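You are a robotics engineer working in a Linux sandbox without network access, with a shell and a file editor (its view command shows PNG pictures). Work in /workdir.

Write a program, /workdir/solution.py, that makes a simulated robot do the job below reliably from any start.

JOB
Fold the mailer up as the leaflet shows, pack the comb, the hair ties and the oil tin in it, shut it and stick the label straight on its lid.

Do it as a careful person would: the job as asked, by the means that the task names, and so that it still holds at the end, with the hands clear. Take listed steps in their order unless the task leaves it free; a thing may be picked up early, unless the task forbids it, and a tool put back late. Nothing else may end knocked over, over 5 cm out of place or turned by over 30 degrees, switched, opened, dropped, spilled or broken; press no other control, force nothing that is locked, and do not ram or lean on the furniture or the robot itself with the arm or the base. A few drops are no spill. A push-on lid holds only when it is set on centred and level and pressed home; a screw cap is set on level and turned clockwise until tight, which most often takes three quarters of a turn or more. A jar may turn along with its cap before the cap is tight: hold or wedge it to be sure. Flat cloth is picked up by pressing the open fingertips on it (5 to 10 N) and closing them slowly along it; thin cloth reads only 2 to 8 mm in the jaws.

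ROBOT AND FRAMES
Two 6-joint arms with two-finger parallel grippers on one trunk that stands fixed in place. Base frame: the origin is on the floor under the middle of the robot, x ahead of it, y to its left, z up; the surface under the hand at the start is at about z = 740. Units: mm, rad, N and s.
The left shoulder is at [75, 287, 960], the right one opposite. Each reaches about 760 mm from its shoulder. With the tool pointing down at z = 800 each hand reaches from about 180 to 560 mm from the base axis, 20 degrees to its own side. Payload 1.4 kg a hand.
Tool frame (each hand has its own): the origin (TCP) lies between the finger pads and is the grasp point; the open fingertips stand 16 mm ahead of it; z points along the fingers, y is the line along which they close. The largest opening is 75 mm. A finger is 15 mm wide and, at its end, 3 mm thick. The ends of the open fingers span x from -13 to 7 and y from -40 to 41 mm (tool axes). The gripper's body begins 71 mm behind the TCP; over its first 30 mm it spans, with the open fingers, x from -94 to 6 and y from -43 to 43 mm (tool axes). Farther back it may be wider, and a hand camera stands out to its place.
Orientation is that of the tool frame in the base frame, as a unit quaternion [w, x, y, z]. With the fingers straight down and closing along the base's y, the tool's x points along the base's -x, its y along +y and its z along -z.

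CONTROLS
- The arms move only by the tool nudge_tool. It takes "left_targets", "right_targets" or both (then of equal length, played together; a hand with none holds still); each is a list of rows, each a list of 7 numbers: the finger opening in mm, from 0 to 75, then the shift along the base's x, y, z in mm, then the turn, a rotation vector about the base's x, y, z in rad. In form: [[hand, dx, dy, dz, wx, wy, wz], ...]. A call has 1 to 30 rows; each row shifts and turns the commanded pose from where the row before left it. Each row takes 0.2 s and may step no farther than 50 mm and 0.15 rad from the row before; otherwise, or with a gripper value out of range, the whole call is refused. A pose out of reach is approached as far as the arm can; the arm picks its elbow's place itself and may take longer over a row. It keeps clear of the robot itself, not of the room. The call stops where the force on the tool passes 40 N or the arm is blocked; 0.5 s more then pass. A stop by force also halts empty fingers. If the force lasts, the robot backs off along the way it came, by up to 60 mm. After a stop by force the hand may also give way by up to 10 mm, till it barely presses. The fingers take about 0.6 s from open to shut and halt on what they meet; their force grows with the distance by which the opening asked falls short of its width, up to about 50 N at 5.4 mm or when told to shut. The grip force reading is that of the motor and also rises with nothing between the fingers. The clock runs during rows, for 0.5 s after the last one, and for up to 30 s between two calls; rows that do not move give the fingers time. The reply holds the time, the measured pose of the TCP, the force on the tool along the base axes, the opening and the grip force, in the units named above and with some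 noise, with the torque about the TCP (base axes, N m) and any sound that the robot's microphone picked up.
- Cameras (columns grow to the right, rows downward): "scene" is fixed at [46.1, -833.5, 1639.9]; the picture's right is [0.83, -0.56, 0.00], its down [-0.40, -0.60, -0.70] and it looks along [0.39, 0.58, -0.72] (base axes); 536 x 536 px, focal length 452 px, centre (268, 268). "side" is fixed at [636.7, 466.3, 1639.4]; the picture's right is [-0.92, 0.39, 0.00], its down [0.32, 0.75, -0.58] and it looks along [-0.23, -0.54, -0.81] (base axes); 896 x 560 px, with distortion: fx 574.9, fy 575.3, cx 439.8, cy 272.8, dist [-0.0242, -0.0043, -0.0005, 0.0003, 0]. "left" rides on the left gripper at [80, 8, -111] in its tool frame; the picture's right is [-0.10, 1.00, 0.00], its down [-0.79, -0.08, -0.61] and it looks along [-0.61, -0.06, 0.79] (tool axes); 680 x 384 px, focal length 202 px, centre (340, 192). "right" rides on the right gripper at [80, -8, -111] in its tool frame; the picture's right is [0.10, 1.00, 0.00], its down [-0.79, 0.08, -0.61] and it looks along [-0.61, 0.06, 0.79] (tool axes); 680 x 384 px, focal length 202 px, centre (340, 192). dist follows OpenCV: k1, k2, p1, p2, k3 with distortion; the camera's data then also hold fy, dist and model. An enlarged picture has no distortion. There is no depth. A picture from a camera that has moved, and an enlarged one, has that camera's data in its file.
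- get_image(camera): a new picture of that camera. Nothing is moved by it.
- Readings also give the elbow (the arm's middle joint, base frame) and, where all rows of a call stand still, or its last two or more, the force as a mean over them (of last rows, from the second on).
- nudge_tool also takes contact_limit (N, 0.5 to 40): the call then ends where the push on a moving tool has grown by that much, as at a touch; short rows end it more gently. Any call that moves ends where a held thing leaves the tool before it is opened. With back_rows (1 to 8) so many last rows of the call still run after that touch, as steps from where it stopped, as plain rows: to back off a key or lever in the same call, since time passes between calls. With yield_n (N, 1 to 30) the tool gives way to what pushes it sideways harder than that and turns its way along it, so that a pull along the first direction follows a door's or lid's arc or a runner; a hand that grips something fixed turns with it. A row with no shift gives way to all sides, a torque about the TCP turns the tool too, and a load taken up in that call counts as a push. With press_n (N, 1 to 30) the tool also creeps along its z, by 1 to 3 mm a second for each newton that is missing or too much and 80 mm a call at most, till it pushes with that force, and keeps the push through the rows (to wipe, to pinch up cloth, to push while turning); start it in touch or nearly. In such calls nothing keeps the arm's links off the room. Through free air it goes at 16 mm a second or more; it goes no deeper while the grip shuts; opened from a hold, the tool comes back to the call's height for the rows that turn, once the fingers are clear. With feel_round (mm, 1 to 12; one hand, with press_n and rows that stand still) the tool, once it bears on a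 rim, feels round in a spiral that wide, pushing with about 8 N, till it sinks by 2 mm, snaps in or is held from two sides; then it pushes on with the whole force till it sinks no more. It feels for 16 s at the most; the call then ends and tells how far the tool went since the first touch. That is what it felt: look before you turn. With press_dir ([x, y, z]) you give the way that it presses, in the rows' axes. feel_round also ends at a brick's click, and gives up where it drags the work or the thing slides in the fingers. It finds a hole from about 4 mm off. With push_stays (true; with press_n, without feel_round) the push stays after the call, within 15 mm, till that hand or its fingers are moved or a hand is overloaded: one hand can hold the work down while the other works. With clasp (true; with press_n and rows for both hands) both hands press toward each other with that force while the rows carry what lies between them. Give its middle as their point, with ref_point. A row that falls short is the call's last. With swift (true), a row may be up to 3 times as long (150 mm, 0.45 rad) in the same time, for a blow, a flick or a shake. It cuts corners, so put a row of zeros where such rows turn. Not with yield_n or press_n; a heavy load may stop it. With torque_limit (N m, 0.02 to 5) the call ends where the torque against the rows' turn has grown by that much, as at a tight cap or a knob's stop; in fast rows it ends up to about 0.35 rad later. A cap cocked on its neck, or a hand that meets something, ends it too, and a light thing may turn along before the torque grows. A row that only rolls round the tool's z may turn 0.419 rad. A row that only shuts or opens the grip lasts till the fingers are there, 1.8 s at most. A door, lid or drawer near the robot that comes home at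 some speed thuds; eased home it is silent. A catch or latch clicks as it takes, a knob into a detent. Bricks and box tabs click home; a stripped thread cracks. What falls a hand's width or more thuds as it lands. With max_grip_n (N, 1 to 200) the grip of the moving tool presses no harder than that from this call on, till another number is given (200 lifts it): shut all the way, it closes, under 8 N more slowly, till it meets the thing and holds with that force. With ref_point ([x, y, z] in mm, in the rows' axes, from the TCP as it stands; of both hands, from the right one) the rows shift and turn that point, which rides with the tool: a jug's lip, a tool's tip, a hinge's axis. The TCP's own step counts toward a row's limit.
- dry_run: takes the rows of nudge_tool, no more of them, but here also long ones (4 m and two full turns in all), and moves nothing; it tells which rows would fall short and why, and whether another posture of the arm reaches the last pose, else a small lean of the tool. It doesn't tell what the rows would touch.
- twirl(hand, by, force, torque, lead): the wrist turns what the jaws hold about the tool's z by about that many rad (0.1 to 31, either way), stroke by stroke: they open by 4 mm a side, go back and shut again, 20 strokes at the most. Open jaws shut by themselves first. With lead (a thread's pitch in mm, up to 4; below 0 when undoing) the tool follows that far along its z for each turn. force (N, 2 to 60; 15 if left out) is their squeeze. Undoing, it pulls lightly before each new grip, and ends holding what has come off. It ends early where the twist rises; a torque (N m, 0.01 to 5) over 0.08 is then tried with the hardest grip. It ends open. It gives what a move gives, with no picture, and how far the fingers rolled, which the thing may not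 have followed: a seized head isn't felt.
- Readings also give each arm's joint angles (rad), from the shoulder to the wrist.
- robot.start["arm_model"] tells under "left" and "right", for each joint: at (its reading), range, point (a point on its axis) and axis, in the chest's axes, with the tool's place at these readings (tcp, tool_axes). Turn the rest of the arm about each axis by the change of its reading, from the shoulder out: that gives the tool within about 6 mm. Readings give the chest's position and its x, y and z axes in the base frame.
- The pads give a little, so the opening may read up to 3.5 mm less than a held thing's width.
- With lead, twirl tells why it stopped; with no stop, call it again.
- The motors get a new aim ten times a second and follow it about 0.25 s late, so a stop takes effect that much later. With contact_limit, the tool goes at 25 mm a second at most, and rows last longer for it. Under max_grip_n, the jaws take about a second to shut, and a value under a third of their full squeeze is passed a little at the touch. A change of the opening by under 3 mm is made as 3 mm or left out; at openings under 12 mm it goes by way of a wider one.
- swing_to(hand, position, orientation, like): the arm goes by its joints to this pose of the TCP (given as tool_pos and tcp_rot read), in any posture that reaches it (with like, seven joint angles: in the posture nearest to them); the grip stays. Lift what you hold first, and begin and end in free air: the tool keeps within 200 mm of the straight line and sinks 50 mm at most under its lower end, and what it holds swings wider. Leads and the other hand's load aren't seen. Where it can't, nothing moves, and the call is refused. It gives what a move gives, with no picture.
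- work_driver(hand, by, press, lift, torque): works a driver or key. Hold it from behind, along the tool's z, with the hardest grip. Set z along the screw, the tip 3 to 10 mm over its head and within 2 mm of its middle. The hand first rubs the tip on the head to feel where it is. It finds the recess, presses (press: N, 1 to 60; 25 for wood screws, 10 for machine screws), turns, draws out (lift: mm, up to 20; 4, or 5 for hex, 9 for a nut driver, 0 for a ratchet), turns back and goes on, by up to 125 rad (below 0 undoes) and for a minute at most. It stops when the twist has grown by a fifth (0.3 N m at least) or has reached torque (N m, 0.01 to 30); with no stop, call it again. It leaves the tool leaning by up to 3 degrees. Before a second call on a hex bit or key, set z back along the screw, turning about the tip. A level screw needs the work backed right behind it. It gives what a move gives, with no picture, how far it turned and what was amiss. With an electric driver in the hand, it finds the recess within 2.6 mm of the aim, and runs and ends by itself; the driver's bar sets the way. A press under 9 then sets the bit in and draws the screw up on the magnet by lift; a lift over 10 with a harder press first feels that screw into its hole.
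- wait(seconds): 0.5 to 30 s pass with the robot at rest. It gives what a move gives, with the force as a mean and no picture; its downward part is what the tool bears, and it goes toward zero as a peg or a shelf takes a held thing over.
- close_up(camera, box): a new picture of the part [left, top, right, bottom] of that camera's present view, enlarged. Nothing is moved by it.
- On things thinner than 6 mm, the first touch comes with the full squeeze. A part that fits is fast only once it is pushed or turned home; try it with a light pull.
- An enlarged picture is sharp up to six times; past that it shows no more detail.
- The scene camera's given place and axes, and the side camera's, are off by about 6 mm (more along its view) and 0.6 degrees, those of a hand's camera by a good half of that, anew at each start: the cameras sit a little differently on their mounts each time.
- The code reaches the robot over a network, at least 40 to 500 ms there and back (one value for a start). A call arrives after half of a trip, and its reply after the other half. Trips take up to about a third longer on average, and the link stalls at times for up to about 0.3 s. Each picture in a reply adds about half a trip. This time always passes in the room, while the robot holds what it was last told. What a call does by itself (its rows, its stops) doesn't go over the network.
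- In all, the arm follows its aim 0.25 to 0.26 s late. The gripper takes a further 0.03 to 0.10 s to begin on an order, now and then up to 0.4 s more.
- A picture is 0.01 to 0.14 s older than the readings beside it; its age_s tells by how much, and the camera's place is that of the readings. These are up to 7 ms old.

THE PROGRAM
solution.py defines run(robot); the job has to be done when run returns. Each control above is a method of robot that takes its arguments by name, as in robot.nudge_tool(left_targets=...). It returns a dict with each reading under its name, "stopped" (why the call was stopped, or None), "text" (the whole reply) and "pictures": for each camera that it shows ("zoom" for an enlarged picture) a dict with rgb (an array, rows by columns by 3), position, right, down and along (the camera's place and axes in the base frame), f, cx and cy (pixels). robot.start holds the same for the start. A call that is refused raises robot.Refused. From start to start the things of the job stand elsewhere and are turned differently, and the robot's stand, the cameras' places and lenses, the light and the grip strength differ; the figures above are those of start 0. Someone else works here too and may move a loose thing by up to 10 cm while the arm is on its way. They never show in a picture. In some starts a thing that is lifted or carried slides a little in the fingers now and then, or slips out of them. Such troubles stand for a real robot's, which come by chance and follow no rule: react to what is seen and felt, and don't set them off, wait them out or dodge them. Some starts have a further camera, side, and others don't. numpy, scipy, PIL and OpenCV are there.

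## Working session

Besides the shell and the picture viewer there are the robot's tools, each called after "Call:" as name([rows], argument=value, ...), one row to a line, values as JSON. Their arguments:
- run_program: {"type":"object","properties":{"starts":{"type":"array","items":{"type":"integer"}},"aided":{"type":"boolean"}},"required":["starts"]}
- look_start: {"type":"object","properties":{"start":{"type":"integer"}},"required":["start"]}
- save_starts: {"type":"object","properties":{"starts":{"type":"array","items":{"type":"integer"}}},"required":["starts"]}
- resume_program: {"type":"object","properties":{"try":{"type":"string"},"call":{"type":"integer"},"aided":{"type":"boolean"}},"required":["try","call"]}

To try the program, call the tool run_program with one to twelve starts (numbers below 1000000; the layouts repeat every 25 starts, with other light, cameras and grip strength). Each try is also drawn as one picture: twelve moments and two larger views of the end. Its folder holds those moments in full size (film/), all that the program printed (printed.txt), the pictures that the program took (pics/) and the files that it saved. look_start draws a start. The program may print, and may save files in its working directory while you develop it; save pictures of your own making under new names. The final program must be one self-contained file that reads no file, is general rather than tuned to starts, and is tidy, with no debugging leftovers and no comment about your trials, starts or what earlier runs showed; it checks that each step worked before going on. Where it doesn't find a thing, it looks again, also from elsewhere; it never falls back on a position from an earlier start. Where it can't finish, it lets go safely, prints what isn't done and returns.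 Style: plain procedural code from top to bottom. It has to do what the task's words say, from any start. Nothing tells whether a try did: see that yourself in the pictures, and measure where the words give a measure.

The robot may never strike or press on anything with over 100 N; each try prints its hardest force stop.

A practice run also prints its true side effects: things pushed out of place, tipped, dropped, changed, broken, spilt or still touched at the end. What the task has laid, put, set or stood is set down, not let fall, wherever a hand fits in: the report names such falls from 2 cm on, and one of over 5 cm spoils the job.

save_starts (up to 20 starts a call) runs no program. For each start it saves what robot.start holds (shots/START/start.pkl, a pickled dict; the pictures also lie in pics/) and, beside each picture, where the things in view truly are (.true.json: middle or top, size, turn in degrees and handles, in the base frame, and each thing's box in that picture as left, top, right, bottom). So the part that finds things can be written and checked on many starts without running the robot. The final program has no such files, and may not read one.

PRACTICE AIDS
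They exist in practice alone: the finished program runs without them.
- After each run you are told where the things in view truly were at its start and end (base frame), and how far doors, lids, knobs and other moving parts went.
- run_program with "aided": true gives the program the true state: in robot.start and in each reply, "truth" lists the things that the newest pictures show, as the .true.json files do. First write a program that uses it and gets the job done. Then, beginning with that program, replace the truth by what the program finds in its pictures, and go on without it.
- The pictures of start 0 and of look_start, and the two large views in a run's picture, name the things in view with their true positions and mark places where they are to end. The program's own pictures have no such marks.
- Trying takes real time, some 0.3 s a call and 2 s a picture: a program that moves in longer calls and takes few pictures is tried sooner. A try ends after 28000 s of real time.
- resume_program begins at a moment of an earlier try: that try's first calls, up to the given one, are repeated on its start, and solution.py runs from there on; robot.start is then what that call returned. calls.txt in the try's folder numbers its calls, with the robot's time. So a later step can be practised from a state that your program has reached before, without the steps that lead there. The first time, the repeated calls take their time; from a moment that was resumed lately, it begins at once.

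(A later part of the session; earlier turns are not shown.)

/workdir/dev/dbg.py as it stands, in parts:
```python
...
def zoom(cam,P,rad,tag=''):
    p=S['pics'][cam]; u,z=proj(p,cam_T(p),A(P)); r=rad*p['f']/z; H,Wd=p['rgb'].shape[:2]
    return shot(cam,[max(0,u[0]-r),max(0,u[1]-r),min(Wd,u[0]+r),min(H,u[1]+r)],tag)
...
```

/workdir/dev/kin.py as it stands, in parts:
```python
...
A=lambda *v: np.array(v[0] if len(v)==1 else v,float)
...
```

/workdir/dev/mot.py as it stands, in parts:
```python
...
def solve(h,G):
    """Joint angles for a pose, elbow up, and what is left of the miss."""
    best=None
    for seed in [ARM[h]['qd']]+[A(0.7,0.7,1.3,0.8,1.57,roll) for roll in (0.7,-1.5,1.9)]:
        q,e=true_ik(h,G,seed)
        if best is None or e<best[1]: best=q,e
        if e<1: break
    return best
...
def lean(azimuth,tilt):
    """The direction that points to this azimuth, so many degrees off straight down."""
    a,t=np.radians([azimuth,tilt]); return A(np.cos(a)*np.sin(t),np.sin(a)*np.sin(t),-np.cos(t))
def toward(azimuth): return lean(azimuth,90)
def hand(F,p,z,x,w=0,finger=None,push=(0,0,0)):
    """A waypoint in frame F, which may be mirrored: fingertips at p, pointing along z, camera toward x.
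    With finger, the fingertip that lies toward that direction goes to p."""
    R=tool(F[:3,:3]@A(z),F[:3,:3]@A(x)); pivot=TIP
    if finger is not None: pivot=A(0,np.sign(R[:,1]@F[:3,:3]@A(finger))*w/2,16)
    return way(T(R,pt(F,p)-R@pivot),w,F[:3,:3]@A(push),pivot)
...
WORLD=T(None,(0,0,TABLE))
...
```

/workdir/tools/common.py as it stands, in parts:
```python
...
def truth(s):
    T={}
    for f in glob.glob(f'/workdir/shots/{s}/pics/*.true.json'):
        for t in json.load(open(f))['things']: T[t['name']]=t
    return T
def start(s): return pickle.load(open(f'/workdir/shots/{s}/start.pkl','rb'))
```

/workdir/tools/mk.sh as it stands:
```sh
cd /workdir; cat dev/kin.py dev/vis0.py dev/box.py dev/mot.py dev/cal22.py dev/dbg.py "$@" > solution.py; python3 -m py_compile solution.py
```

```bash
cd /workdir; cat dev/e13.py dev/e14.py dev/e15.py dev/dbg.py; tail -45 runs/067_start22/solution.py; cat tools/mock.py tools/off.py tools/out.sh
```

```text
def steps():
    h='right'; o=OTHER[h]; F=mirror(S['B'],SIDE[h]); R=Rx(24)
    def f(w,z,down=0): return hand(F,(100,-20,z),R@lean(0,0),R@toward(-90),w,(1,0,0),(0,0,-down))
    move(5,1,**{h:f(45,46)}); rep('a',h)
    for w,z in ((32,42),(24,36),(16,34)): move(3,1,**{h:f(w,z)}); rep('w%d z%d'%(w,z),h)
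    grip(h,0,200,3); rep('squeezed',h)
    def g(z,down,w): return dict(f(10,z,down),w=w)
    move(3,2,dict(max_grip_n=6),**{h:g(34,0,4)}); rep('light',h)
    for z,down in ((32,4),(30,7),(28,9),(26,11),(24,13),(20,15)):
        move(2,1,dict(max_grip_n=6),**{h:g(z,down,4)}); rep('z%d d%d'%(z,down),h)
        if pt(here(h),TIP)[2]<TABLE+12: break
    move(3,0,**{h:g(10,0,4)}); grip(h,14,200,2); rep('eased',h); grip(h,30,200,2); rep('open',h); rise(75,15,h); rep('up',h); press_side(h)
def run(robot):
    resume(robot,BLOB); steps(); dump()
def seen_q(h,p):
    a=ARM[h]
    return ik(a,cam_T(p)@np.linalg.inv(a['cam']),a['q'],0,-0.1)[0]-PLAY*a['lead']
def card_points(B,bends): return np.vstack([pt(B@panel_frame(n,bends),np.c_[p[3],np.zeros(len(p[3]))]) for n,p in PANELS.items()])
def look(tag=''):
    import inspect
    P=card_points(truthB(),true_bends()); shots=[]
    for c in ('scene','side','left','right'):
        p=S['pics'][c]; H,W=p['rgb'].shape[:2]; C=here(c)@mount(c) if c in HANDS else cam_T(p)
        uv,z=proj(p,C,np.vstack([P+d for d in np.vstack([np.eye(3),-np.eye(3)])*30])); uv=np.clip(uv[z>10],0,(W,H))
        if len(uv) and np.ptp(uv,axis=0).min()>30:
            p=shot(c,[*uv.min(0),*uv.max(0)]); e=LOG.pop(); e['p']=dict(p,rgb=cv2.imencode('.png',p['rgb'])[1])
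            e['C']=true_fk(c,seen_q(c,p))@mount(c) if c in HANDS else cam_T(p); e['Cq']=C; shots.append(e)
    LOG.append(dict(shots=shots,where=[f.function for f in inspect.stack()[1:3]],B0=S['B'],B=truthB(),bends=true_bends(),fresh={key(n):S['calls']-t['at'] for n,t in TRUTH.items() if 'now' in t},calls=S['calls'],arms={h:dict(q=ARM[h]['q'],w=S['r'][h+'_width'],G=here(h)) for h in HANDS},goods={n:TRUTH[n] for n in GOODS}))
    S['B']=truthB(); S['bends']=true_bends(); return S['B']
def steps():
    swing(right=REST['right']); look()
    carry('hair ties',48,(330,470),0,30); carry('oil tin',52,(440,470),10,30); carry('comb',40,(560,430),35,10)
    slide(T(Rz(-50),(375,50,740)),(-110,20),(110,-20))
    swing(right=REST['right']); mark('A')
    raise_front(); mark('B')
    raise_back(); mark('C')
    take_wall('left'); drag('left',station(358,150,-105),14); fold_ear('right','back'); swing(right=REST['right'])
    drag('left',station(362,135,-90),14); fold_ear('right','front'); mark('E'); roll_side('right',True); mark('H'); S['late']=1
    take_wall('right'); drag('right',station(375,-70,-75),14); fold_ear('left','back'); swing(left=REST['left'])
    drag('right',station(375,-65,-88),14); fold_ear('left','front'); mark('J'); clear_wing('left'); roll_side('left',False); mark('K')
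    take_wall('right'); drag('right',station(360,40,-42)); leave_wall('right'); swing(right=REST['right'])
    for n in GOODS: pack(n)
    swing(left=REST['left']); mark('P')
    take_wall('left'); drag('left',station(365,70,-90),14); fold_wing('right'); leave_wall('left'); mark('W')
    take_wall('right'); drag('right',station(365,-60,-85),14); fold_wing('left'); mark('W2')
    swing(left=REST['left']); drag('right',station(393,-30,-55)); leave_wall('right'); pin('right'); crease('left','flap',(55,274),(-.57,-.82,0),(1,-1,0),88,6); mark('F')
    shut('left'); swing(**REST); look(); mark('S')
def run(robot):
    begin22(robot)
    try: steps()
    finally: dump()
import os
def run(robot):
    t0=time.time(); setup(robot); S['pics']=robot.start['pictures']; S['calls']=-1; note(robot.start); S['off']=np.eye(4); S['B']=truthB()
    say('t0',t0,os.cpu_count(),os.getcwd(),os.uname().nodename,list(robot.start['pictures']))
    c=pt(S['B'],(0,80,0)); d=A(np.clip((c[0]-420)*0.6,-30,50),np.clip(c[1]*0.5,-50,50),0)
    park={'left':way(T(Rz(-20)@DOWN,(300,330,960))),'right':way(T(Rz(20)@DOWN,(280,-300,960)))}
    swing(**park)
    for cam in ('scene','side'):
        if cam in S['pics']: zoom(cam,c,330,'flat')
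    shot('left',tag='rest'); shot('right',tag='rest')
    for h,s in(('right',-1),('left',1)):
        for R,p in [(DOWN,(380,60*s,900)),(Rz(-45*s)@DOWN,(350,-30*s,860)),(Rz(-120*s)@DOWN,(390,0,840)),(Rz(-90*s)@Ry(-40)@DOWN,(400,160*s,840)),(Rz(-60*s)@Ry(-40)@DOWN,(350,30*s,820)),(Ry(-30)@DOWN,(420,0,830)),(Rx(-40*s)@DOWN,(350,0,830)),(Rz(50*s)@DOWN,(330,130*s,860))]:
            swing(rest=4,**{h:way(T(R,A(p)+d))}); shot(h,tag='cal'); LOG[-1]['q']=ARM[h]['q']
        swing(**{h:park[h]})
    say('t1',time.time()-t0,time.process_time()); LOG.append(dict(B=S['B'],ARM=ARM)); dump()
np.set_printoptions(suppress=True,linewidth=200,precision=1)
LOG=[]; TRACE=[]; TRUTH={}
def say(*a):
    with open('out.txt','a') as f: print('%d/%.0f'%(S.get('calls',0),S['r']['clock']),*[np.round(x,1) if isinstance(x,(np.ndarray,float)) else x for x in a],file=f)
def note(r):
    S['calls']=S.get('calls',0)+1
    for t in r.get('truth') or []: TRUTH[t['name']]=dict(t,at=S['calls'])
    if r.get('stopped'): say('STOPPED',r['stopped'][:200])
    for l in r['text'].split('\n'):
        if re.search('click|sound|heard|thud',l): say('SOUND',l[:200],[k for k in r if 'sound' in k])
    x=[l for l in r['text'].split('\n') if l and not l.startswith(('clock','left_','right_','chest','stops so far','stopped in','left joints','right joints','truth'))]
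    if x and 'left_width' in r:
        say('TEXT',x); S['bad']=S.get('bad',0)+1
        if S['bad']>8: dump(); raise SystemExit
def short(n): return ''.join(w[0] for w in n.split()[1:]) if n!='mailer lid' else 'lid'
def angles(): return ' '.join(('%s%s%.*f'%(short(n),'=' if t['at']==S['calls'] else '~',int(abs(t['now'])<3),t['now'])) for n,t in sorted(TRUTH.items()) if 'now' in t and not (S.get('late') and abs(t['now']-90)<5 and re.search('ear|er wall|top',n)) and abs(t['now'])>(0.2 if 'outer' in n else 2) and (t['at']==S['calls'] or S.get('all')))
def truthB():
    t=TRUTH['mailer']; return S['off']@T(Rz(t['yaw']),(*t['centre'][:2],740))
def rep(tag,h,finger=None):
    I=np.linalg.inv(S['B']); p=TIP; t=I@truthB() if 'mailer' in TRUTH else np.eye(4)
    say(tag,h[0],pt(I@here(h),p).round().astype(int),'e',(pt(I@here(h),p)-pt(I@aim(h),p)).round().astype(int),'F',(I[:3,:3]@A(S['r'][h+'_ft_force'])).round().astype(int),'w',S['r'][h+'_width'],round(S['r'][h+'_finger_force']),'o',(pt(I@here(OTHER[h]),p)-pt(I@aim(OTHER[h]),p)).round().astype(int),'B',A(t[0,3],t[1,3],np.degrees(np.arctan2(t[1,0],t[0,0]))).round().astype(int),angles())
def shot(cam,box=None,tag=''):
    r=S['robot'].close_up(camera=cam,box=[int(v) for v in box]) if box is not None else S['robot'].get_image(camera=cam)
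    note(r); p=r['pictures']['zoom' if box is not None else cam]
    LOG.append(dict(cam=cam,tag=tag,p=p,r={k:v for k,v in S['r'].items() if k.startswith(('left_','right_','clock'))},truth=r.get('truth'),lead={h:ARM[h]['lead'].copy() for h in HANDS}))
    return p
def zoom(cam,P,rad,tag=''):
    p=S['pics'][cam]; u,z=proj(p,cam_T(p),A(P)); r=rad*p['f']/z; H,Wd=p['rgb'].shape[:2]
    return shot(cam,[max(0,u[0]-r),max(0,u[1]-r),min(Wd,u[0]+r),min(H,u[1]+r)],tag)
def both(tag=''):
    for c in ('scene','side'): zoom(c,pt(S['B'],(0,0,60)),260,tag)
def need(name,lo,hi):
    t=TRUTH['mailer '+name]
    if not lo<=t['now']<=hi and t['at']>S['calls']-10: say('NEED',name,t['now']); both(); dump(); raise SystemExit
def mark(name):
    say('MARK',name)
    st={k:v for k,v in S.items() if k not in('robot','r','pics')}
    pics={c:dict(p,rgb=np.zeros(p['rgb'].shape[:2]+(0,))) for c,p in S['pics'].items()}
    pickle.dump((ARM,st,TRUTH,pics),open('mark_%s.pkl'%name,'wb'))
def resume(robot,blob):
    import base64
    arm,st,tr,pics=pickle.loads(base64.b64decode(blob)); ARM.update(arm); [(ARM[h].setdefault('lost',False),ARM[h].setdefault('twist',twists(ARM[h]))) for h in HANDS]; S.update(st,robot=robot,r=robot.start,pics=pics); TRUTH.update(tr); world22()
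def dump(): pickle.dump(LOG,open('log.pkl','wb'))
def begin22(robot):
    setup(robot); S['pics']=robot.start['pictures']; S['calls']=-1; note(robot.start); S['B']=B0
    for h in HANDS: ARM[h]['cal']=A(CAL[h])
    S['off']=np.eye(4); S['off']=B0@np.linalg.inv(truthB()); world22()
def world22():
    F=T(Rz(-96),(412,-304,740)); S['blocks']=[(F,(-60,-45,0),(60,105,78)),(F,(-200,140,0),(200,300,330))]; S.setdefault('bends',{})
def key(n):
    w=n.split()[1:]; s={'left':-1,'right':1}.get(w[0]); n=' '.join(w[1:] if s else w)
    n={'front wall':'front','back wall':'back','tuck flap':'flap','outer wall':'outer','inner wall':'inner','wall top':'top','lid wing':'wing'}.get(n,n)
    return (n,s) if s else n
def true_bends(): return {key(n):t['now'] for n,t in TRUTH.items() if 'now' in t}
    for a,w,force in ((70,60,1),(90,60,2),(110,58,2.5),(130,50,2.5),(145,38,2)): move(6,1,**{h:f(a,w,0,force)}); rep('sweep %d'%a,h)
    move(3,3,**{h:f(162,22,0,1)}); rep('flat',h); hold(7); rep('held',h)
    move(8,1,**{h:[f(150,40),f(125,54),f(100,60),f(85,60,10),f(85,60,50)]}); S['bends']['wing',SIDE[h]]=95; rep('off',h)
def strip(F,z,force=0,out=0): return hand(F,(91+out,-14,z),Rx(35)@lean(180,33),toward(-90),0,push=(0,0,-force))
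def pin(o):
    F=mirror(look(),SIDE[o])
    swing(**{o:strip(F,110,0,10)}); move(8,2,**{o:strip(F,76)}); move(3,2,**{o:[strip(F,70,1),strip(F,68,22)]}); rep('anchor',o)
def shut(h):
    o=OTHER[h]; F=mirror(look(),SIDE[h])
    def f(lid,flap,b,a,over,off,force,down=0):
        bends={**UP,'lid':lid,'flap':flap}; L=panel_frame('lid',bends); M=panel_frame('flap',bends)
        rear=pt(L,(5,238.6-a,-over)); front=pt(M,(5,238.6+b,-off)); y=unit(rear-front)
        return hand(F,front,np.cross(y,(1,0,0))*.8-(.6,0,0),(1,0,0),min(75,np.linalg.norm(rear-front)),-y,M[:3,2]*force-(0,0,down))
    swing(**{h:shifted(f(0,52,38,10,22,8,0),(0,0,40))}); move(10,1,**{h:f(0,52,38,10,22,4,0)}); rep('at',h)
    for k in ((15,64,38,15,16,0,1.2),(26,80,38,22,12,0,2.8),(34,98,38,28,8,0,4.2),(38,113,38,30,6,0,5)): move(4,2,**{h:f(*k)}); rep('shut %d %d'%k[:2],h)
    hold(4)
    for k in ((52,114,38,30,4,0,4.6),(61,114,38,30,2,0,4.6),(67,112,38,30,0,0,4.4)): move(4,2,**{h:f(*k)}); rep('shut %d %d'%k[:2],h)
    mark('in')
    for k in ((72,102,30,30,0,14,0,1),(80,95,30,30,0,30,0,2)): move(4,2,**{h:f(*k)}); rep('shut %d %d'%k[:2],h)
    G=mirror(S['B'],SIDE[o]); move(8,0,**{o:[strip(G,70),strip(G,110,0,30)]})
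    move(4,2,**{h:[f(90,90,30,30,0,34,0,3),f(90,90,30,30,0,34,0,12)]}); rep('home',h); hold(8); rep('held',h)
    lift_off(h); rep('off',h); hold(8); rep('later',h)
def lab(tag):
    t=TRUTH['label']; B=look(); say(tag,pt(np.linalg.inv(B),pt(S['off'],t['centre'])),t['yaw']-TRUTH['mailer']['yaw'],t['tilt'],t['foot_top_z'],t['at'],S['r']['right_width'],S['r']['right_ft_force'],B[:2,3],TRUTH['mailer']['yaw'])
def steps():
    h='right'; o='left'; az=50; B=look(); L=B@T(None,(20,0,66)); tip=A(-12,-24,0)
    def f(a,up=0,w=0,back=0,yaw=3.5,x=-3):
        F=L@T(Rz(yaw),(x,40,up))@T(Rx(-a))@T(None,(0,-64,0))@T(Rx(a-34))
        return hand(F,(-12,0,0)-toward(az)*back,toward(az),toward(az-90),w)
    def d(x,y,z,force=0,w=0): return hand(L,(x,y,z),lean(-15,20),toward(150),w,push=(0,0,-force))
    rise(30,15,h); move(15,1,right=f(34,60)); move(8,2,right=f(34,10)); trim(h); rep('hover',h); lab('hover')
    swing(left=hand(L,(-30,45,130),lean(-5,22),toward(160),75)); rep('view',o); shot(o); zoom('scene',pt(L,(0,0,10)),80)
    move(3,2,right=[f(a) for a in (34,28,24)]); rep('laid',h); lab('laid'); shot(o); zoom('scene',pt(L,(0,0,10)),80)
    move(1,3,right=f(24,x=3)); rep('shifted',h); lab('shifted'); move(1,3,right=f(24)); lab('back')
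    swing(left=d(0,32,50)); move(8,1,left=d(0,32,8)); move(2,2,left=[d(0,32,2),d(0,32,1,3)]); rep('pressed',o); lab('pressed'); mark('M')
    grip(h,12,200,2); lab('open'); zoom('scene',pt(L,(0,0,10)),80)
    move(4,2,right=f(24,0,12,30)); lab('out'); zoom('scene',pt(L,(0,0,10)),80)
    move(10,1,right=f(24,50,12,70)); lift_off(o); swing(right=REST['right']); lab('free'); zoom('scene',pt(L,(0,0,10)),80); mark('N')
    def d(y,z,force=0): return hand(look()@T(None,(20,0,66)),(0,y,z),lean(0,0),toward(-90),32,push=(0,0,-force))
    swing(left=REST['left']); swing(right=d(35,40))
    for y in range(35,-36,-10):
        move(5,1,right=[d(y,8),d(y,1),d(y,0,8)]); rep('dab',h); lab('dab'); move(5,0,right=d(y,8))
    lift_off(h); swing(**REST); lab('end'); zoom('scene',pt(L,(0,0,0)),80)
def run(robot):
    resume(robot,BLOB); S['late']=1; steps(); dump()
exec(open('/workdir/tools/off.py').read())
import sys
exec(open('/workdir/dev/s1.py').read())
np.set_printoptions(suppress=True,linewidth=200,precision=0)
W=dict(j=(99,),plat=999,arm=999,link=999,e=0)
PART=['body']*3+['stalk']*2+['cam']+['motor']*2+['link']*7
def play(tracks,rest=2,**k):
    for h,t in tracks.items():
        a=ARM[h]; Q=A([x[0] for x in t]); m=np.degrees(np.minimum(Q-a['lo'],a['hi']-Q)).min(0)
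        W['j']=min(W['j'],(round(m.min()),h[0],int(m.argmin())+1))
        a.update(q=Q[-1],qd=Q[-1],w=t[-1][1],push=t[-1][2],pivot=t[-1][3]); S['r'][h+'_width']=max(t[-1][1],50 if k.get('max_grip_n',200)<20 else 2.5)
        C,r=spheres(h,Q,a['w']); o=OTHER[h]; D,s=spheres(o,ARM[o]['q'][None],ARM[o]['w'])
        W['plat']=min(W['plat'],(np.hypot(np.maximum(C[...,0]-157,0),np.maximum(C[...,2]-845,0))-r).min())
        W['arm']=min(W['arm'],((np.linalg.norm(C[:,:,None]-D[0],axis=-1)-s).min(-1)-r).min())
        for n,(M,lo,hi) in [(n,(S['B']@panel_frame(n,S['bends']),(*p[3].min(0),0),(*p[3].max(0),3))) for n,p in PANELS.items()]+[('block',b) for b in S['blocks']]+[('table',(np.eye(4),(-999,-999,0),(1999,999,740)))]:
            L=(C-M[:3,3])@M[:3,:3]; d=(np.linalg.norm(L-np.clip(L,lo,hi),axis=-1)-r)[:,10:].min(0)
            if d.min()<W['link']: W['link']=d.min(); W['what']='%s/%s'%(PART[d.argmin()],n)
    return True
def rep(tag,h,*a):
    print('%-12s'%tag,h[0],np.degrees(ARM[h]['q']),'j%s plat %d arm %d link %d %s'%(W['j'],W['plat'],W['arm'],W['link'],W.get('what'))); W.update(j=(99,),plat=999,arm=999,link=999)
def look(*a): return S['B']
def hold(*a): pass
def mark(*a): pass
def need(*a): pass
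def both(*a): pass
def trim(*a): pass
def dump(): pass
def init(st,bends):
    S['B']=station(*st); S['bends']=dict(bends); F=T(Rz(-96),(412,-304,740)); S['blocks']=[(F,(-60,-45,0),(60,105,78)),(F,(-200,140,0),(200,300,330))]
    for h in HANDS: q,e=solve(h,REST[h]['G']); ARM[h].update(q=q,qd=q)
import sys; sys.path.insert(0,'/workdir/tools')
from common import *
for f in ('kin','box','mot','vis','cal','goods','cal22'): exec(open(f'/workdir/dev/{f}.py').read())
np.set_printoptions(suppress=True,linewidth=200,precision=1)
class R_: start=start(22)
setup(R_)
for h in HANDS: ARM[h]['cal']=A(CAL[h])
def say(*a): print(*a)
def draw(shot,B,bends,k=1):
    im=cv2.resize(shot['rgb'][...,::-1].astype('u1'),None,fx=k,fy=k,interpolation=cv2.INTER_CUBIC); im[cv2.resize(shot['clear'],None,fx=k,fy=k)<.5]//=2
    P,panel,uv,n=contour(shot,panel_frames(B,bends))
    if len(P):
        off,ok=find_edges(shot,uv,n,3)
        for u,o,f in zip(uv,off,ok): cv2.circle(im,tuple(((u*k-.5)*16).astype(int)),20,(0,0,255) if not f else (0,255,0) if abs(o)<1.3 else (255,100,0),-1,cv2.LINE_AA,4)
    return im
def mont(ims,cols,w,name='a'):
    ims=[cv2.resize(i,(w,int(w*i.shape[0]/i.shape[1])),interpolation=cv2.INTER_AREA) for i in ims]; rows=[]
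    for i in range(0,len(ims),cols):
        r=ims[i:i+cols]; h=max(x.shape[0] for x in r); r=np.hstack([np.pad(x,((0,h-x.shape[0]),(0,0),(0,0))) for x in r]); rows.append(np.pad(r,((0,0),(0,cols*w-r.shape[1]),(0,0))))
    cv2.imwrite(f'/workdir/view/{name}.png',np.vstack(rows))
def diffB(B,B0): t=np.linalg.inv(B0)@B; return A(t[0,3],t[1,3],heading(t[:3,0]))
rm -f /workdir/view/a.png; cd /workdir; d=$(ls -d runs/* | tail -1); echo $d; cut -c1-${1:-230} $d/out.txt | sed 's/  */ /g; s/\[ /[/g'; ls $d/pics/*zoom.png >/dev/null 2>&1 && python3 tools/mont.py view/a.png ${2:-4} ${3:-420} $(ls $d/pics/*zoom.png | tail -${4:-8})
```

```bash
cd /workdir; cat tools/common.py tools/lay.py; python3 - <<'E'
import sys; sys.path.insert(0,'tools')
from common import *
import numpy as np
for s in range(25):
    t=truth(s); o='%2d '%s
    for n in ('mailer','comb','hair ties','oil tin','label'):
        if n in t:
            c=t[n]['centre']; r=np.hypot(c[0]-60,c[1]-300); az=np.degrees(np.arctan2(c[1]-300,c[0]-60))
            o+='%s(%d,%d,%d)'%(n[0],c[0],c[1],t[n].get('yaw',0))+(' r%d/%d '%(r,(t[n].get('yaw',0)-az+90)%180-90) if n in('comb','hair ties') else ' r%d '%r if n=='oil tin' else ' ')
    print(o,[k for k in t if not k.startswith('mailer') and k not in('comb','hair ties','oil tin','label')] if s<2 else '', t['mailer']['centre'][2])
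E
```

```text
import json,pickle,glob,numpy as np,cv2
def truth(s):
    T={}
    for f in glob.glob(f'/workdir/shots/{s}/pics/*.true.json'):
        for t in json.load(open(f))['things']: T[t['name']]=t
    return T
def start(s): return pickle.load(open(f'/workdir/shots/{s}/start.pkl','rb'))
import sys; sys.path.insert(0,'tools')
from common import *
exec(open('dev/kin.py').read()); exec(open('dev/vis0.py').read())
def px(P,s): P=np.asarray(P,float); return np.int32(np.stack([(650-P[...,1])*s,(950-P[...,0])*s],-1))
def rect(c,yaw,a,b,off=(0,0)): return (A([(-a,-b),(a,-b),(a,b),(-a,b)])/2+off)@Rz(yaw)[:2,:2].T+c[:2]
big=np.full((950,1300,3),255,np.uint8); ims=[]
for s in range(25):
    t=truth(s); im=np.full((285,390,3),255,np.uint8)
    for I,k in((im,.3),(big,1)):
        m=t['mailer']; 
        if I is im: cv2.polylines(I,[px(OUT@Rz(m['yaw'])[:2,:2].T+m['centre'][:2],k)],True,(180,100,255))
        for n,c in(('comb',(0,200,220)),('hair ties',(160,160,0)),('oil tin',(0,0,160))):
            if n in t: cv2.polylines(I,[px(rect(A(t[n]['centre']),t[n]['yaw'],*t[n]['size'][:2]),k)],True,c)
        if 'label' in t:
            l=t['label']; cv2.polylines(I,[px(rect(A(l['centre']),l['yaw'],120,118,(0,43)),k)],True,(0,0,0)); cv2.polylines(I,[px(rect(A(l['centre']),l['yaw'],60,80),k)],True,(120,120,120))
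            if I is big: cv2.putText(I,str(s),tuple(map(int,px(l['centre'][:2],1))),0,.5,(255,0,0))
        cv2.line(I,tuple(map(int,px((150,-400),k))),tuple(map(int,px((150,400),k))),(0,0,0))
    cv2.putText(im,str(s),(5,20),0,.6,(0,0,0)); cv2.rectangle(im,(0,0),(389,284),(200,200,200)); ims.append(im)
    print(s,t['mailer']['centre'][:2],t['mailer']['yaw'],t.get('label',{}).get('centre'),t.get('label',{}).get('yaw'))
for x in range(0,950,100): cv2.line(big,tuple(map(int,px((x,-650),1))),tuple(map(int,px((x,650),1))),(220,220,220)); cv2.putText(big,str(x),tuple(map(int,px((x,640),1))),0,.4,(0,0,0))
for y in range(-600,650,100): cv2.line(big,tuple(map(int,px((0,y),1))),tuple(map(int,px((950,y),1))),(220,220,220)); cv2.putText(big,str(y),tuple(map(int,px((20,y),1))),0,.4,(0,0,0))
cv2.imwrite('view/a.png',np.vstack([np.hstack(ims[i:i+5]) for i in range(0,25,5)])); cv2.imwrite('view/b.png',big)
 0 m(277,-119,-109) c(609,-22,-86) r636/-55 h(272,241,-31) r220/-15 o(508,249,157) r450 l(472,-350,-115)  [] 741.0
 1 m(413,-140,-100) c(575,231,58) r519/65 h(382,171,-10) r346/11 o(404,289,98) r344 l(590,-444,-73)  [] 741.0
 2 m(301,-119,-90) c(474,107,161) r456/5 h(429,211,128) r379/-38 o(624,78,109) r606 l(447,-387,-57)   741.0
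 3 m(345,-126,-61) c(359,211,-109) r311/87 h(512,306,-10) r452/-10 o(543,161,-37) r502 l(529,-373,-83)   741.0
 4 m(357,-96,-108) c(647,220,93) r592/-79 h(401,236,-80) r346/-69 o(521,155,-38) r483 l(526,-399,-72)   741.0
 5 m(359,-80,-79) c(708,198,70) r655/78 h(546,173,-138) r502/56 o(555,290,-173) r495 l(570,-483,-78)   741.0
 6 m(291,-47,-75) c(561,274,129) r501/-48 h(353,330,-87) r294/87 o(438,227,-38) r384 l(375,-365,-63)   741.0
 7 m(293,45,-60) c(662,291,-175) r602/5 h(491,330,46) r432/42 o(620,42,-63) r616 l(438,-253,-118)   741.0
 8 m(292,-73,-53) c(252,272,-11) r194/-2 h(445,343,-72) r387/-78 o(319,370,65) r268 l(487,-290,-102)   741.0
 9 m(404,-16,54) c(534,287,29) r474/30 h(685,111,-109) r652/87 o(349,300,-69) r289 l(373,-297,-101)   741.0
10 m(402,-47,-71) c(423,330,163) r364/-21 h(624,222,-2) r569/5 o(471,206,54) r421 l(477,-351,-95)   741.0
11 m(388,136,-50) c(299,467,-168) r291/-22 h(494,578,-123) r515/24 o(247,603,-173) r356 l(729,24,-41)   741.0
12 m(279,59,-102) c(674,303,72) r614/71 h(432,342,-11) r374/-17 o(653,105,38) r624 l(524,-231,-83)   741.0
13 m(308,137,-122) c(667,275,-27) r607/-24 h(625,391,176) r572/-13 o(351,429,-60) r318 l(506,-213,-126)   741.0
14 m(306,-66,-80) c(593,216,172) r539/0 h(472,206,88) r422/-79 o(342,245,-24) r287 l(482,-284,-115)   741.0
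15 m(361,-56,-88) c(603,293,-20) r543/-19 h(307,278,171) r247/-3 o(532,446,32) r494 l(603,-332,-82)   741.0
16 m(338,-103,-83) c(498,144,-156) r464/43 h(356,193,5) r314/24 o(628,67,13) r613 l(379,-437,-67)   741.0
17 m(250,-3,-86) c(478,421,42) r435/25 h(452,268,-3) r393/1 o(627,221,-142) r572 l(502,-307,-88)   741.0
18 m(262,-7,-96) c(428,242,99) r372/-72 h(537,376,158) r483/-31 o(629,63,169) r616 l(468,-241,-98)   741.0
19 m(327,-105,-90) c(544,324,-63) r484/-65 h(359,296,179) r299/0 o(495,170,-13) r454 l(491,-329,-103)   741.0
20 m(285,-35,-71) c(654,158,17) r610/30 h(397,272,-109) r338/75 o(494,217,150) r441 l(554,-376,-77)   741.0
21 m(316,-50,-116) c(577,112,-125) r550/74 h(326,265,-70) r268/-62 o(526,315,-68) r466 l(344,-419,-76)   741.0
22 m(313,-4,-68) c(619,320,14) r559/11 h(435,397,43) r387/28 o(360,240,-49) r305 l(412,-304,-96)   741.0
23 m(361,25,-91) c(789,334,-163) r729/14 h(533,404,-148) r484/19 o(710,163,39) r664 l(629,-253,-55)   741.0
24 m(494,80,149) c(629,298,102) r569/-77 h(371,415,171) r331/-29 o(713,153,-74) r669 l(554,-303,-91)   741.0
```

View /workdir/shots/13/pics/000_scene.png

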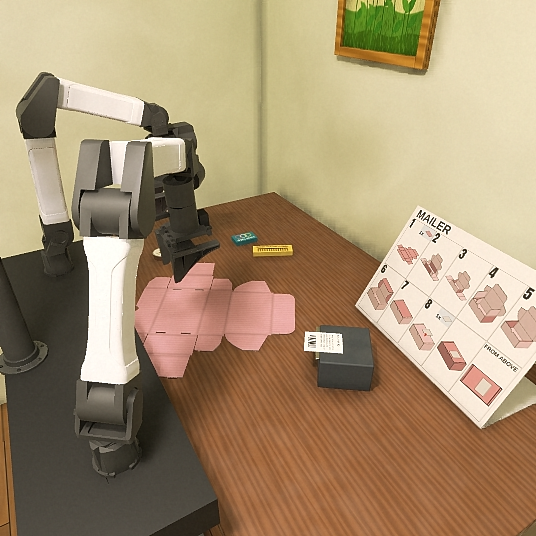

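Call:
save_starts(starts=[100,101,102,103,104,105,106,107,108,109,110,111,112,113,114,115,116,117,123,124])

```text
shots/100: start.pkl, pics/000_scene.true.json, pics/000_right.true.json, pics/000_left.true.json, pics/000_side.true.json
shots/101: start.pkl, pics/000_scene.true.json, pics/000_right.true.json, pics/000_left.true.json, pics/000_side.true.json
shots/102: start.pkl, pics/000_scene.true.json, pics/000_right.true.json, pics/000_left.true.json, pics/000_side.true.json
shots/103: start.pkl, pics/000_scene.true.json, pics/000_right.true.json, pics/000_left.true.json, pics/000_side.true.json
shots/104: start.pkl, pics/000_scene.true.json, pics/000_right.true.json, pics/000_left.true.json, pics/000_side.true.json
shots/105: start.pkl, pics/000_scene.true.json, pics/000_right.true.json, pics/000_left.true.json, pics/000_side.true.json
shots/106: start.pkl, pics/000_scene.true.json, pics/000_right.true.json, pics/000_left.true.json, pics/000_side.true.json
shots/107: start.pkl, pics/000_scene.true.json, pics/000_right.true.json, pics/000_left.true.json, pics/000_side.true.json
shots/108: start.pkl, pics/000_scene.true.json, pics/000_right.true.json, pics/000_left.true.json, pics/000_side.true.json
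shots/109: start.pkl, pics/000_scene.true.json, pics/000_right.true.json, pics/000_left.true.json, pics/000_side.true.json
shots/110: start.pkl, pics/000_scene.true.json, pics/000_right.true.json, pics/000_left.true.json, pics/000_side.true.json
shots/111: start.pkl, pics/000_scene.true.json, pics/000_right.true.json, pics/000_left.true.json, pics/000_side.true.json
shots/112: start.pkl, pics/000_scene.true.json, pics/000_right.true.json, pics/000_left.true.json, pics/000_side.true.json
shots/113: start.pkl, pics/000_scene.true.json, pics/000_right.true.json, pics/000_left.true.json, pics/000_side.true.json
shots/114: start.pkl, pics/000_scene.true.json, pics/000_right.true.json, pics/000_left.true.json, pics/000_side.true.json
shots/115: start.pkl, pics/000_scene.true.json, pics/000_right.true.json, pics/000_left.true.json, pics/000_side.true.json
shots/116: start.pkl, pics/000_scene.true.json, pics/000_right.true.json, pics/000_left.true.json, pics/000_side.true.json
shots/117: start.pkl, pics/000_scene.true.json, pics/000_right.true.json, pics/000_left.true.json, pics/000_side.true.json
shots/123: start.pkl, pics/000_scene.true.json, pics/000_right.true.json, pics/000_left.true.json, pics/000_side.true.json
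shots/124: start.pkl, pics/000_scene.true.json, pics/000_right.true.json, pics/000_left.true.json, pics/000_side.true.json
```

```bash
cd /workdir; for s in $(seq 100 117) 123 124; do echo -n "$s:$(ls shots/$s/pics | grep -c side.png) "; done; echo; python3 - <<'E'
import sys; sys.path.insert(0,'tools')
from common import *
ims=[]
for s in list(range(25)):
    p=start(s)['pictures']['scene']; im=p['rgb']; r,g,b=[im[...,i].astype(int) for i in range(3)]
    import json
    T=json.load(open(f'shots/{s}/pics/000_scene.true.json'))['things']
    m=((r-g>45)&(g-b<0.6*(r-g))).astype('u1')
    white=((g>170)&(b>0.75*r)).astype('u1')
    n,lab,st,c=cv2.connectedComponentsWithStats(cv2.morphologyEx(m,cv2.MORPH_CLOSE,np.ones((2,2),'u1')))
    best=None
    for k in range(1,n):
        x,y,w,h,a=st[k]
        if a<150 or a>2500: continue
        mk=(lab==k).astype('u1'); ring=cv2.dilate(mk,np.ones((15,15),'u1'))-cv2.dilate(mk,np.ones((7,7),'u1'))
        if white[ring>0].mean()<0.5: continue
        hull=cv2.convexHull(cv2.findNonZero(mk)); hole=cv2.contourArea(hull)-a
        if best is None or hole>best[0]: best=hole,c[k]
    if best is None: ims.append(np.zeros((240,240,3),'u1')); continue
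    crop=cv2.getRectSubPix(im,(70,70),tuple(map(float,best[1])))
    crop=cv2.resize(crop,(240,240),interpolation=cv2.INTER_CUBIC)[...,::-1].copy(); cv2.putText(crop,str(s),(5,20),0,.6,(0,0,255)); ims.append(crop)
cv2.imwrite('view/a.png',np.vstack([np.hstack(ims[i:i+5]) for i in range(0,25,5)]))
E
```

```text
100:1 101:1 102:1 103:1 104:1 105:1 106:1 107:1 108:1 109:1 110:1 111:1 112:1 113:1 114:1 115:1 116:1 117:1 123:1 124:1 
```

View /workdir/view/a.png

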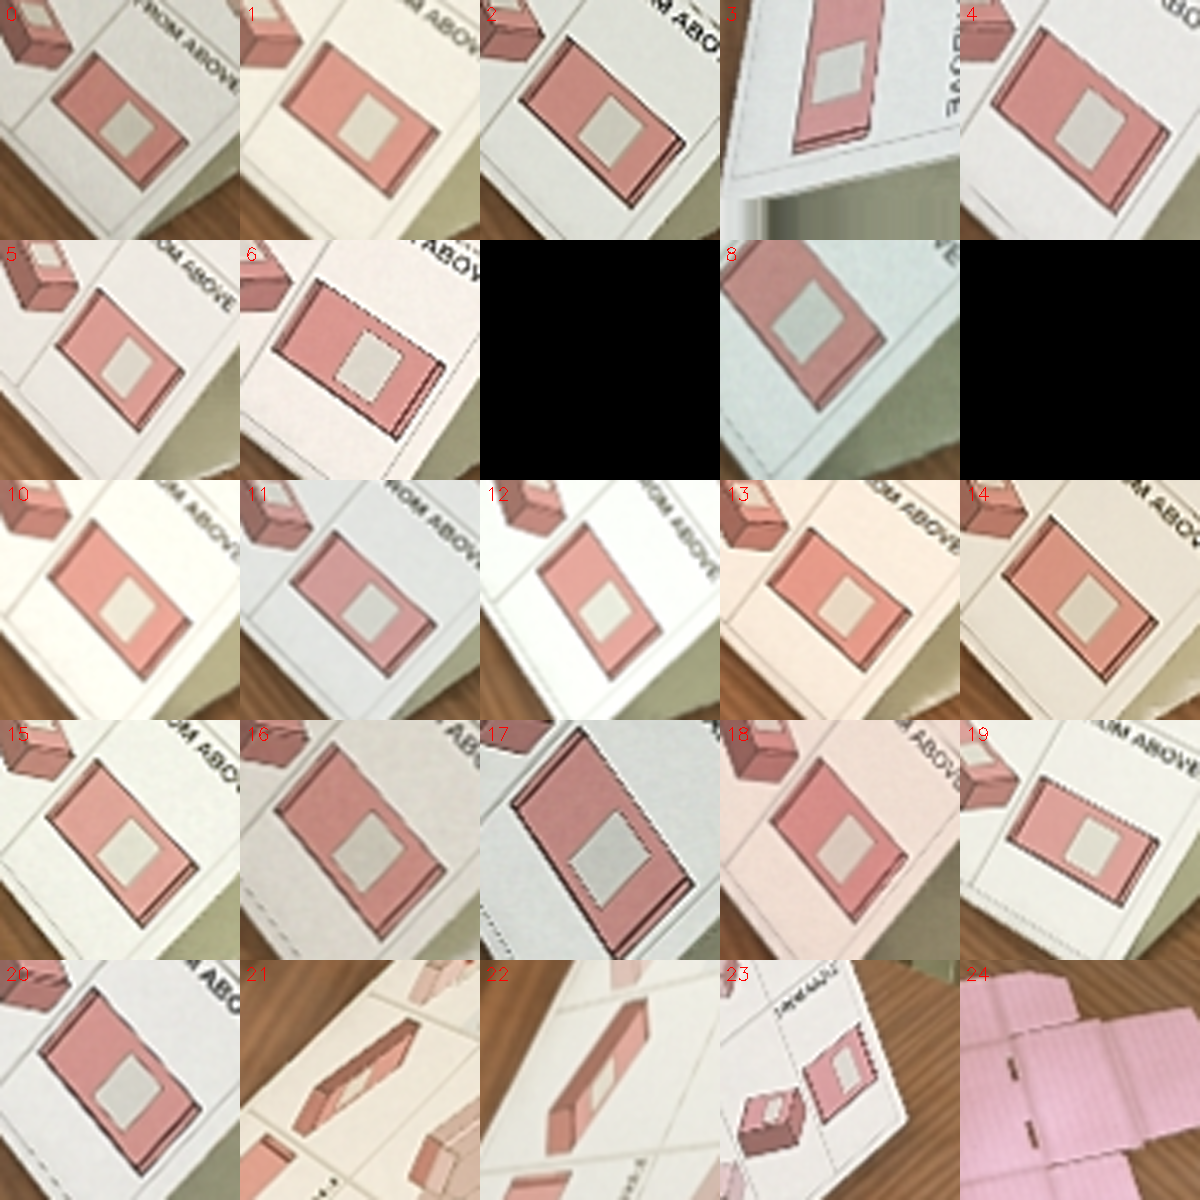

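```bash
cd /workdir; python3 - <<'E'
import sys; sys.path.insert(0,'tools')
from common import *
for s in [0,100,1,101,9,109,11,111,13,113,23,123,24,124]:
    t=truth(s); st=start(s); p=st['pictures']
    print(s,t['mailer']['centre'],t['mailer']['yaw'],t.get('comb',{}).get('centre'),t['label']['centre'],np.round(p['scene']['position']),np.round(p['side']['position']),np.round(st['left_tool_pos']),np.round(st['right_tool_pos']))
print(json.load(open('shots/0/pics/000_scene.true.json')).keys())
print([t for t in json.load(open('shots/0/pics/000_scene.true.json'))['things'] if t['name'] in('label','mailer')])
E
```

```text
0 [277.0, -119.0, 741.0] -109.0 [609.0, -22.0, 748.0] [472.0, -350.0, 815.0] [  46. -834. 1640.] [ 637.  466. 1639.] [ 256.   92. 1011.] [ 307. -134. 1009.]
100 [277.0, -119.0, 741.0] -109.0 [609.0, -22.0, 748.0] [471.0, -350.0, 815.0] [  68. -988. 1474.] [ -135. -1582.  1885.] [311. 117. 955.] [ 278. -186. 1022.]
1 [413.0, -140.0, 741.0] -100.0 [575.0, 231.0, 748.0] [590.0, -444.0, 815.0] [ 160. -963. 1435.] [ -156. -1937.  2157.] [ 271.  453. 1004.] [ 338. -203.  983.]
101 [413.0, -140.0, 741.0] -100.0 [575.0, 231.0, 748.0] [590.0, -444.0, 815.0] [   5. -906. 1412.] [ -323. -1471.  1780.] [309. 121. 955.] [ 345. -189.  955.]
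9 [404.0, -16.0, 741.0] 54.0 [534.0, 287.0, 748.0] [373.0, -297.0, 815.0] [ 795. -736. 1597.] [ -21. -707. 1597.] [334. 211. 975.] [ 255.  -91. 1000.]
109 [404.0, -16.0, 741.0] 54.0 [534.0, 287.0, 748.0] [373.0, -297.0, 815.0] [ 259. -871. 1550.] [ -274. -1135.  2162.] [348. 189. 955.] [262. -71. 996.]
11 [388.0, 136.0, 741.0] -50.0 [299.0, 467.0, 748.0] [729.0, 24.0, 815.0] [ 832. -526. 1570.] [ 1304. -1452.  2269.] [298. 452. 954.] [270.  12. 979.]
111 [388.0, 136.0, 741.0] -50.0 [299.0, 467.0, 748.0] [729.0, 24.0, 815.0] [ 644. -696. 1424.] [ 1329. -1106.  1794.] [325. 411. 987.] [269.  36. 956.]
13 [308.0, 137.0, 741.0] -122.0 [667.0, 275.0, 748.0] [506.0, -213.0, 815.0] [  57. -758. 1439.] [ -673. -1012.  1832.] [319. 318. 954.] [270.  12. 956.]
113 [308.0, 137.0, 741.0] -122.0 [667.0, 275.0, 748.0] [506.0, -213.0, 815.0] [-452. -705. 1669.] [  737. -1043.  1668.] [254. 305. 986.] [270.   4. 956.]
23 [361.0, 25.0, 741.0] -91.0 [789.0, 334.0, 748.0] [629.0, -253.0, 815.0] [ 247.  603. 1682.] [ 724. -575. 1676.] [329. 221. 998.] [ 317. -101.  980.]
123 [361.0, 25.0, 741.0] -91.0 [789.0, 334.0, 748.0] [629.0, -254.0, 815.0] [ 324. -835. 1398.] [ 838. -502. 1684.] [319. 234. 980.] [322. -76. 956.]
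24 [494.0, 80.0, 741.0] 149.0 [629.0, 298.0, 748.0] [554.0, -303.0, 815.0] [ 112. -526. 1655.] [-181. -921. 2221.] [303. 248. 955.] [264. -57. 956.]
124 [494.0, 80.0, 741.0] 149.0 [629.0, 298.0, 748.0] [554.0, -303.0, 815.0] [  90. -762. 1394.] [  -65. -1047.  2182.] [339. 201. 954.] [268. -49. 955.]
dict_keys(['time_s', 'things'])
[{'name': 'mailer', 'centre': [277.0, -119.0, 741.0], 'size': [196.0, 118.0, 3.0], 'yaw': -109.0, 'tilt': 0, 'foot_top_z': [740.0, 743.0], 'box': [166, 280, 223, 349]}, {'name': 'label', 'centre': [472.0, -350.0, 815.0], 'size': [60.0, 80.0, 0.0], 'yaw': -115.0, 'tilt': 0, 'foot_top_z': [815.0, 816.0], 'box': [292, 308, 331, 334]}]
```

```bash
cd /workdir
python3 - <<'E'
exec(open('/workdir/tools/off.py').read())
import glob,json
for f in sorted(glob.glob('runs/068_start22/pics/*zoom.json'))[:10]:
    j=json.load(open(f)); im=cv2.imread(f[:-4]+'png'); print(im.shape,{k:(np.round(v,2) if not isinstance(v,str) else v) for k,v in j.items() if k in('f','cx','cy','along','box','camera')})
print(open('runs/068_start22/calls.txt').read()[:900])
for s in (100,101,109,111,113): p=start(s)['pictures']; print({c:(v['rgb'].shape[:2],round(v['f'])) for c,v in p.items()})
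for tilt in (0,10,24,33,40,55,65):
    o=[]
    for d in (0,30,60,90):
        for r in range(400,900,10):
            g=hand(WORLD,A(60,300,7)+toward(-15)*r,lean(-15+d,tilt),toward(-15+d+(180 if tilt<50 else 90)),75)
            if solve('left',g['G'])[1]>1: break
        o.append(r-10)
    print(tilt,o)
E
cat tools/v8.py | head -30; cat tools/v6.py
```

```text
(536, 536, 3) {'along': array([-0.3,  0.6, -0.8]), 'f': np.float64(1140.5), 'cx': np.float64(194.5), 'cy': np.float64(289.6)}
(563, 896, 3) {'along': array([ 0.3, -0.6, -0.8]), 'f': np.float64(1330.6), 'cx': np.float64(408.2), 'cy': np.float64(155.8)}
(384, 680, 3) {'along': array([ 0.6, -0.1, -0.8]), 'f': np.float64(314.6), 'cx': np.float64(530.7), 'cy': np.float64(299.7)}
(384, 680, 3) {'along': array([ 0.5,  0.2, -0.8]), 'f': np.float64(450.0), 'cx': np.float64(35.3), 'cy': np.float64(192.0)}
(536, 536, 3) {'along': array([-0.3,  0.6, -0.8]), 'f': np.float64(1164.0), 'cx': np.float64(125.7), 'cy': np.float64(304.4)}
(563, 896, 3) {'along': array([ 0.3, -0.6, -0.8]), 'f': np.float64(1301.8), 'cx': np.float64(478.8), 'cy': np.float64(142.9)}
(384, 680, 3) {'along': array([ 0.2, -0.8, -0.6]), 'f': np.float64(278.0), 'cx': np.float64(211.0), 'cy': np.float64(264.8)}
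(384, 680, 3) {'along': array([ 0.5,  0.2, -0.8]), 'f': np.float64(509.5), 'cx': np.float64(-2.5), 'cy': np.float64(132.6)}
(536, 536, 3) {'along': array([-0.3,  0.6, -0.8]), 'f': np.float64(1168.8), 'cx': np.float64(126.2), 'cy': np.float64(303.4)}
(563, 896, 3) {'along': array([ 0.3, -0.6, -0.8]), 'f': np.float64(1301.8), 'cx': np.float64(474.0), 'cy': np.float64(142.9)}
1 3.9 s nudge_tool
2 4.1 s close_up
3 4.4 s close_up
4 4.8 s close_up
5 5.2 s close_up
6 8.6 s nudge_tool
7 11.5 s nudge_tool
8 15.4 s nudge_tool
9 17.0 s nudge_tool
10 19.1 s nudge_tool
11 21.6 s nudge_tool
12 23.5 s nudge_tool
13 25.0 s nudge_tool
14 28.9 s nudge_tool
15 31.8 s nudge_tool
16 35.5 s nudge_tool
17 37.0 s nudge_tool
18 39.8 s nudge_tool
19 42.3 s nudge_tool
20 44.6 s nudge_tool
21 46.3 s nudge_tool
22 49.0 s nudge_tool
23 51.9 s nudge_tool
24 58.6 s nudge_tool
25 60.4 s nudge_tool
26 62.3 s nudge_tool
27 64.8 s nudge_tool
28 66.9 s nudge_tool
29 68.6 s nudge_tool
30 72.5 s nudge_tool
31 75.3 s nudge_tool
32 78.2 s nudge_tool
33 82.7 s nudge_tool
34 85.2 s nudge_tool
35 89.2 s nudge_tool
36 89.3 s close_up
37 89.7 s close_up
38 90.0 s close_up
39 90.3 s close_up
40 93.9 s nudge_tool
41 95.8 s nudge_tool
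42 97.1 s nudge_tool
43 98.4 s nudge_tool
44 100.7 s nudge_tool
45 109
{'scene': ((536, 536), 450), 'right': ((384, 680), 202), 'left': ((384, 680), 202), 'side': ((560, 896), 747)}
{'scene': ((536, 536), 411), 'right': ((384, 680), 202), 'left': ((384, 680), 202), 'side': ((560, 896), 747)}
{'scene': ((536, 536), 567), 'right': ((384, 680), 202), 'left': ((384, 680), 202), 'side': ((560, 896), 747)}
{'scene': ((536, 536), 444), 'right': ((384, 680), 202), 'left': ((384, 680), 202), 'side': ((560, 896), 747)}
{'scene': ((536, 536), 656), 'right': ((384, 680), 202), 'left': ((384, 680), 202), 'side': ((560, 896), 718)}
0 [490, 490, 510, 530]
10 [530, 530, 530, 530]
24 [600, 590, 560, 530]
33 [630, 620, 580, 520]
40 [660, 650, 590, 510]
55 [740, 680, 570, 430]
65 [390, 690, 580, 390]
from off import *
import off
L=pickle.load(open('/workdir/runs/068_start22/log.pkl','rb')); FIX={}
def pic(e): return dict(e['p'],rgb=cv2.imdecode(e['p']['rgb'],1))
for e in L[0]['shots'][:2]: FIX[e['cam']]=sight_blank(develop(pic(e),e['C'],(6,.6)),L[0]['B'])[0]
rng=np.random.default_rng(1); ims=[]
for i,l in enumerate(L[1:22],1):
    [ARM[h].update(q=l['arms'][h]['q'],w=l['arms'][h]['w']) for h in HANDS]; t0=time.process_time(); sh={e['cam']:develop(pic(e),FIX.get(e['cam'],e['C']),(.3,.03) if e['cam'] in FIX else (.7,.2),arm_balls()) for e in l['shots']}
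    tb={k:v for k,v in l['bends'].items() if abs(v)>2}; o='%d %s'%(i,l['where'][0][:9])
    pr=dict(B=nudged(l['B'],*rng.normal(size=3)*(6,6,3)),bends={k:v+rng.normal()*4 for k,v in tb.items()},reach=10)
    for cams in (['scene'],['scene','left','right'],['left','right'],):
        r=locate([sh[c] for c in cams],pr,{k:5 for k in tb}); d=diffB(r['B'],l['B'])
        o+=' | %s b%.1f n%d s%.2f '%(d,r['blur'],r['count'],r['share'])
        if cams[0]=='scene': o+=','.join('%s%+.0f(%.0f)'%(k[:2] if isinstance(k,str) else k[0][0]+k[0][-1]+str(k[1]),r['bends'][k]-v,r['doubt'][k]) for k,v in tb.items() if abs(r['bends'][k]-v)>1.5); ims.append(draw(r['shots'][-1],r['B'],r['bends'],2))
    print(o,'%.2f'%(time.process_time()-t0))
mont([ims[i] for i in (12,13,20,21,33,39)],3,600)
from off import *
import off
RES=[]; ims=[]; tips=[]
for s in (0,3,9,13):
    L=pickle.load(open(f'/workdir/runs/071_start{s}/log.pkl','rb')); Bt=L[-1]['B']; ARM.update(L[-1]['ARM']); B=Bt
    views=[]; t0=time.process_time(); out=[]; off.say=lambda *a: out.append(a[1:]) if a[0]=='sight' else print(*a)
    for e in L[:-1]:
        h=e['cam']; p=e['p']
        if h in HANDS:
            ARM[h]['q']=A(e['r'][h+'_joint angles'])[J]; ARM[h]['lead']=e['lead'][h]; q=seen_q(h,p)
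            shot=develop(p,true_fk(h,q)@mount(h),(15,4))
        else: shot=develop(p,cam_T(p),(6,.6))
        r=sight_blank(shot,B)
        if r and h in HANDS: views.append((h,q,*r))
        if r:
            shot['C']=r[0]; P,panel,uv,n=contour(shot,panel_frames(B,{})); o,ok=find_edges(shot,uv,n,4)
            l=pt(np.linalg.inv(B),P); t=pt(np.linalg.inv(B),on_level(shot,uv+n*o[:,None],743))-l
            k=np.linalg.norm(l[:,None,:2]-RIM,axis=-1).argmin(1); RES+=[(kk,tt[:2]@RIM_OUT[kk],h in HANDS) for kk,tt,g in zip(k,t,ok) if g]
        if s==13 and h=="left" and h in HANDS: ims.append(draw(shot,B,{}))
    print(s,[(int(a),float(b)) for a,b in out],time.process_time()-t0); t0=time.process_time(); calibrate(views,B); print(time.process_time()-t0)
    pickle.dump((views,B,ARM),open(f'/tmp/views{s}.pkl','wb'))
    for h in HANDS:
        e=[e for e in L[:-1] if e['cam']==h][1]; p=e['p']; k=8; w=e['r'][h+'_width']
        for sg in (-1,1):
            sh=dict(C=mount(h),f=p['f'],centre=A(p['cx'],p['cy'])); c=project(sh,A(0,sg*w/2,16))[0].astype(int)-(28,16)
            im=cv2.resize(p['rgb'][c[1]:c[1]+40,c[0]:c[0]+56,::-1],None,fx=k,fy=k,interpolation=cv2.INTER_CUBIC)
            for C,col in((mount(h),(0,255,0)),(ARM[h]['cam'],(255,0,0))):
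                P=A([(6,0,-10),(5,0,16),(-5,0,16)])+(0,sg*w/2,0); u=(project(dict(sh,C=C),P)[0]-c)*k
                cv2.polylines(im,[u.astype('i4')],False,col,1)
            tips.append(im)
mont(tips,4,450)
RES=A(RES); pickle.dump(RES,open('/tmp/res.pkl','wb'))
```

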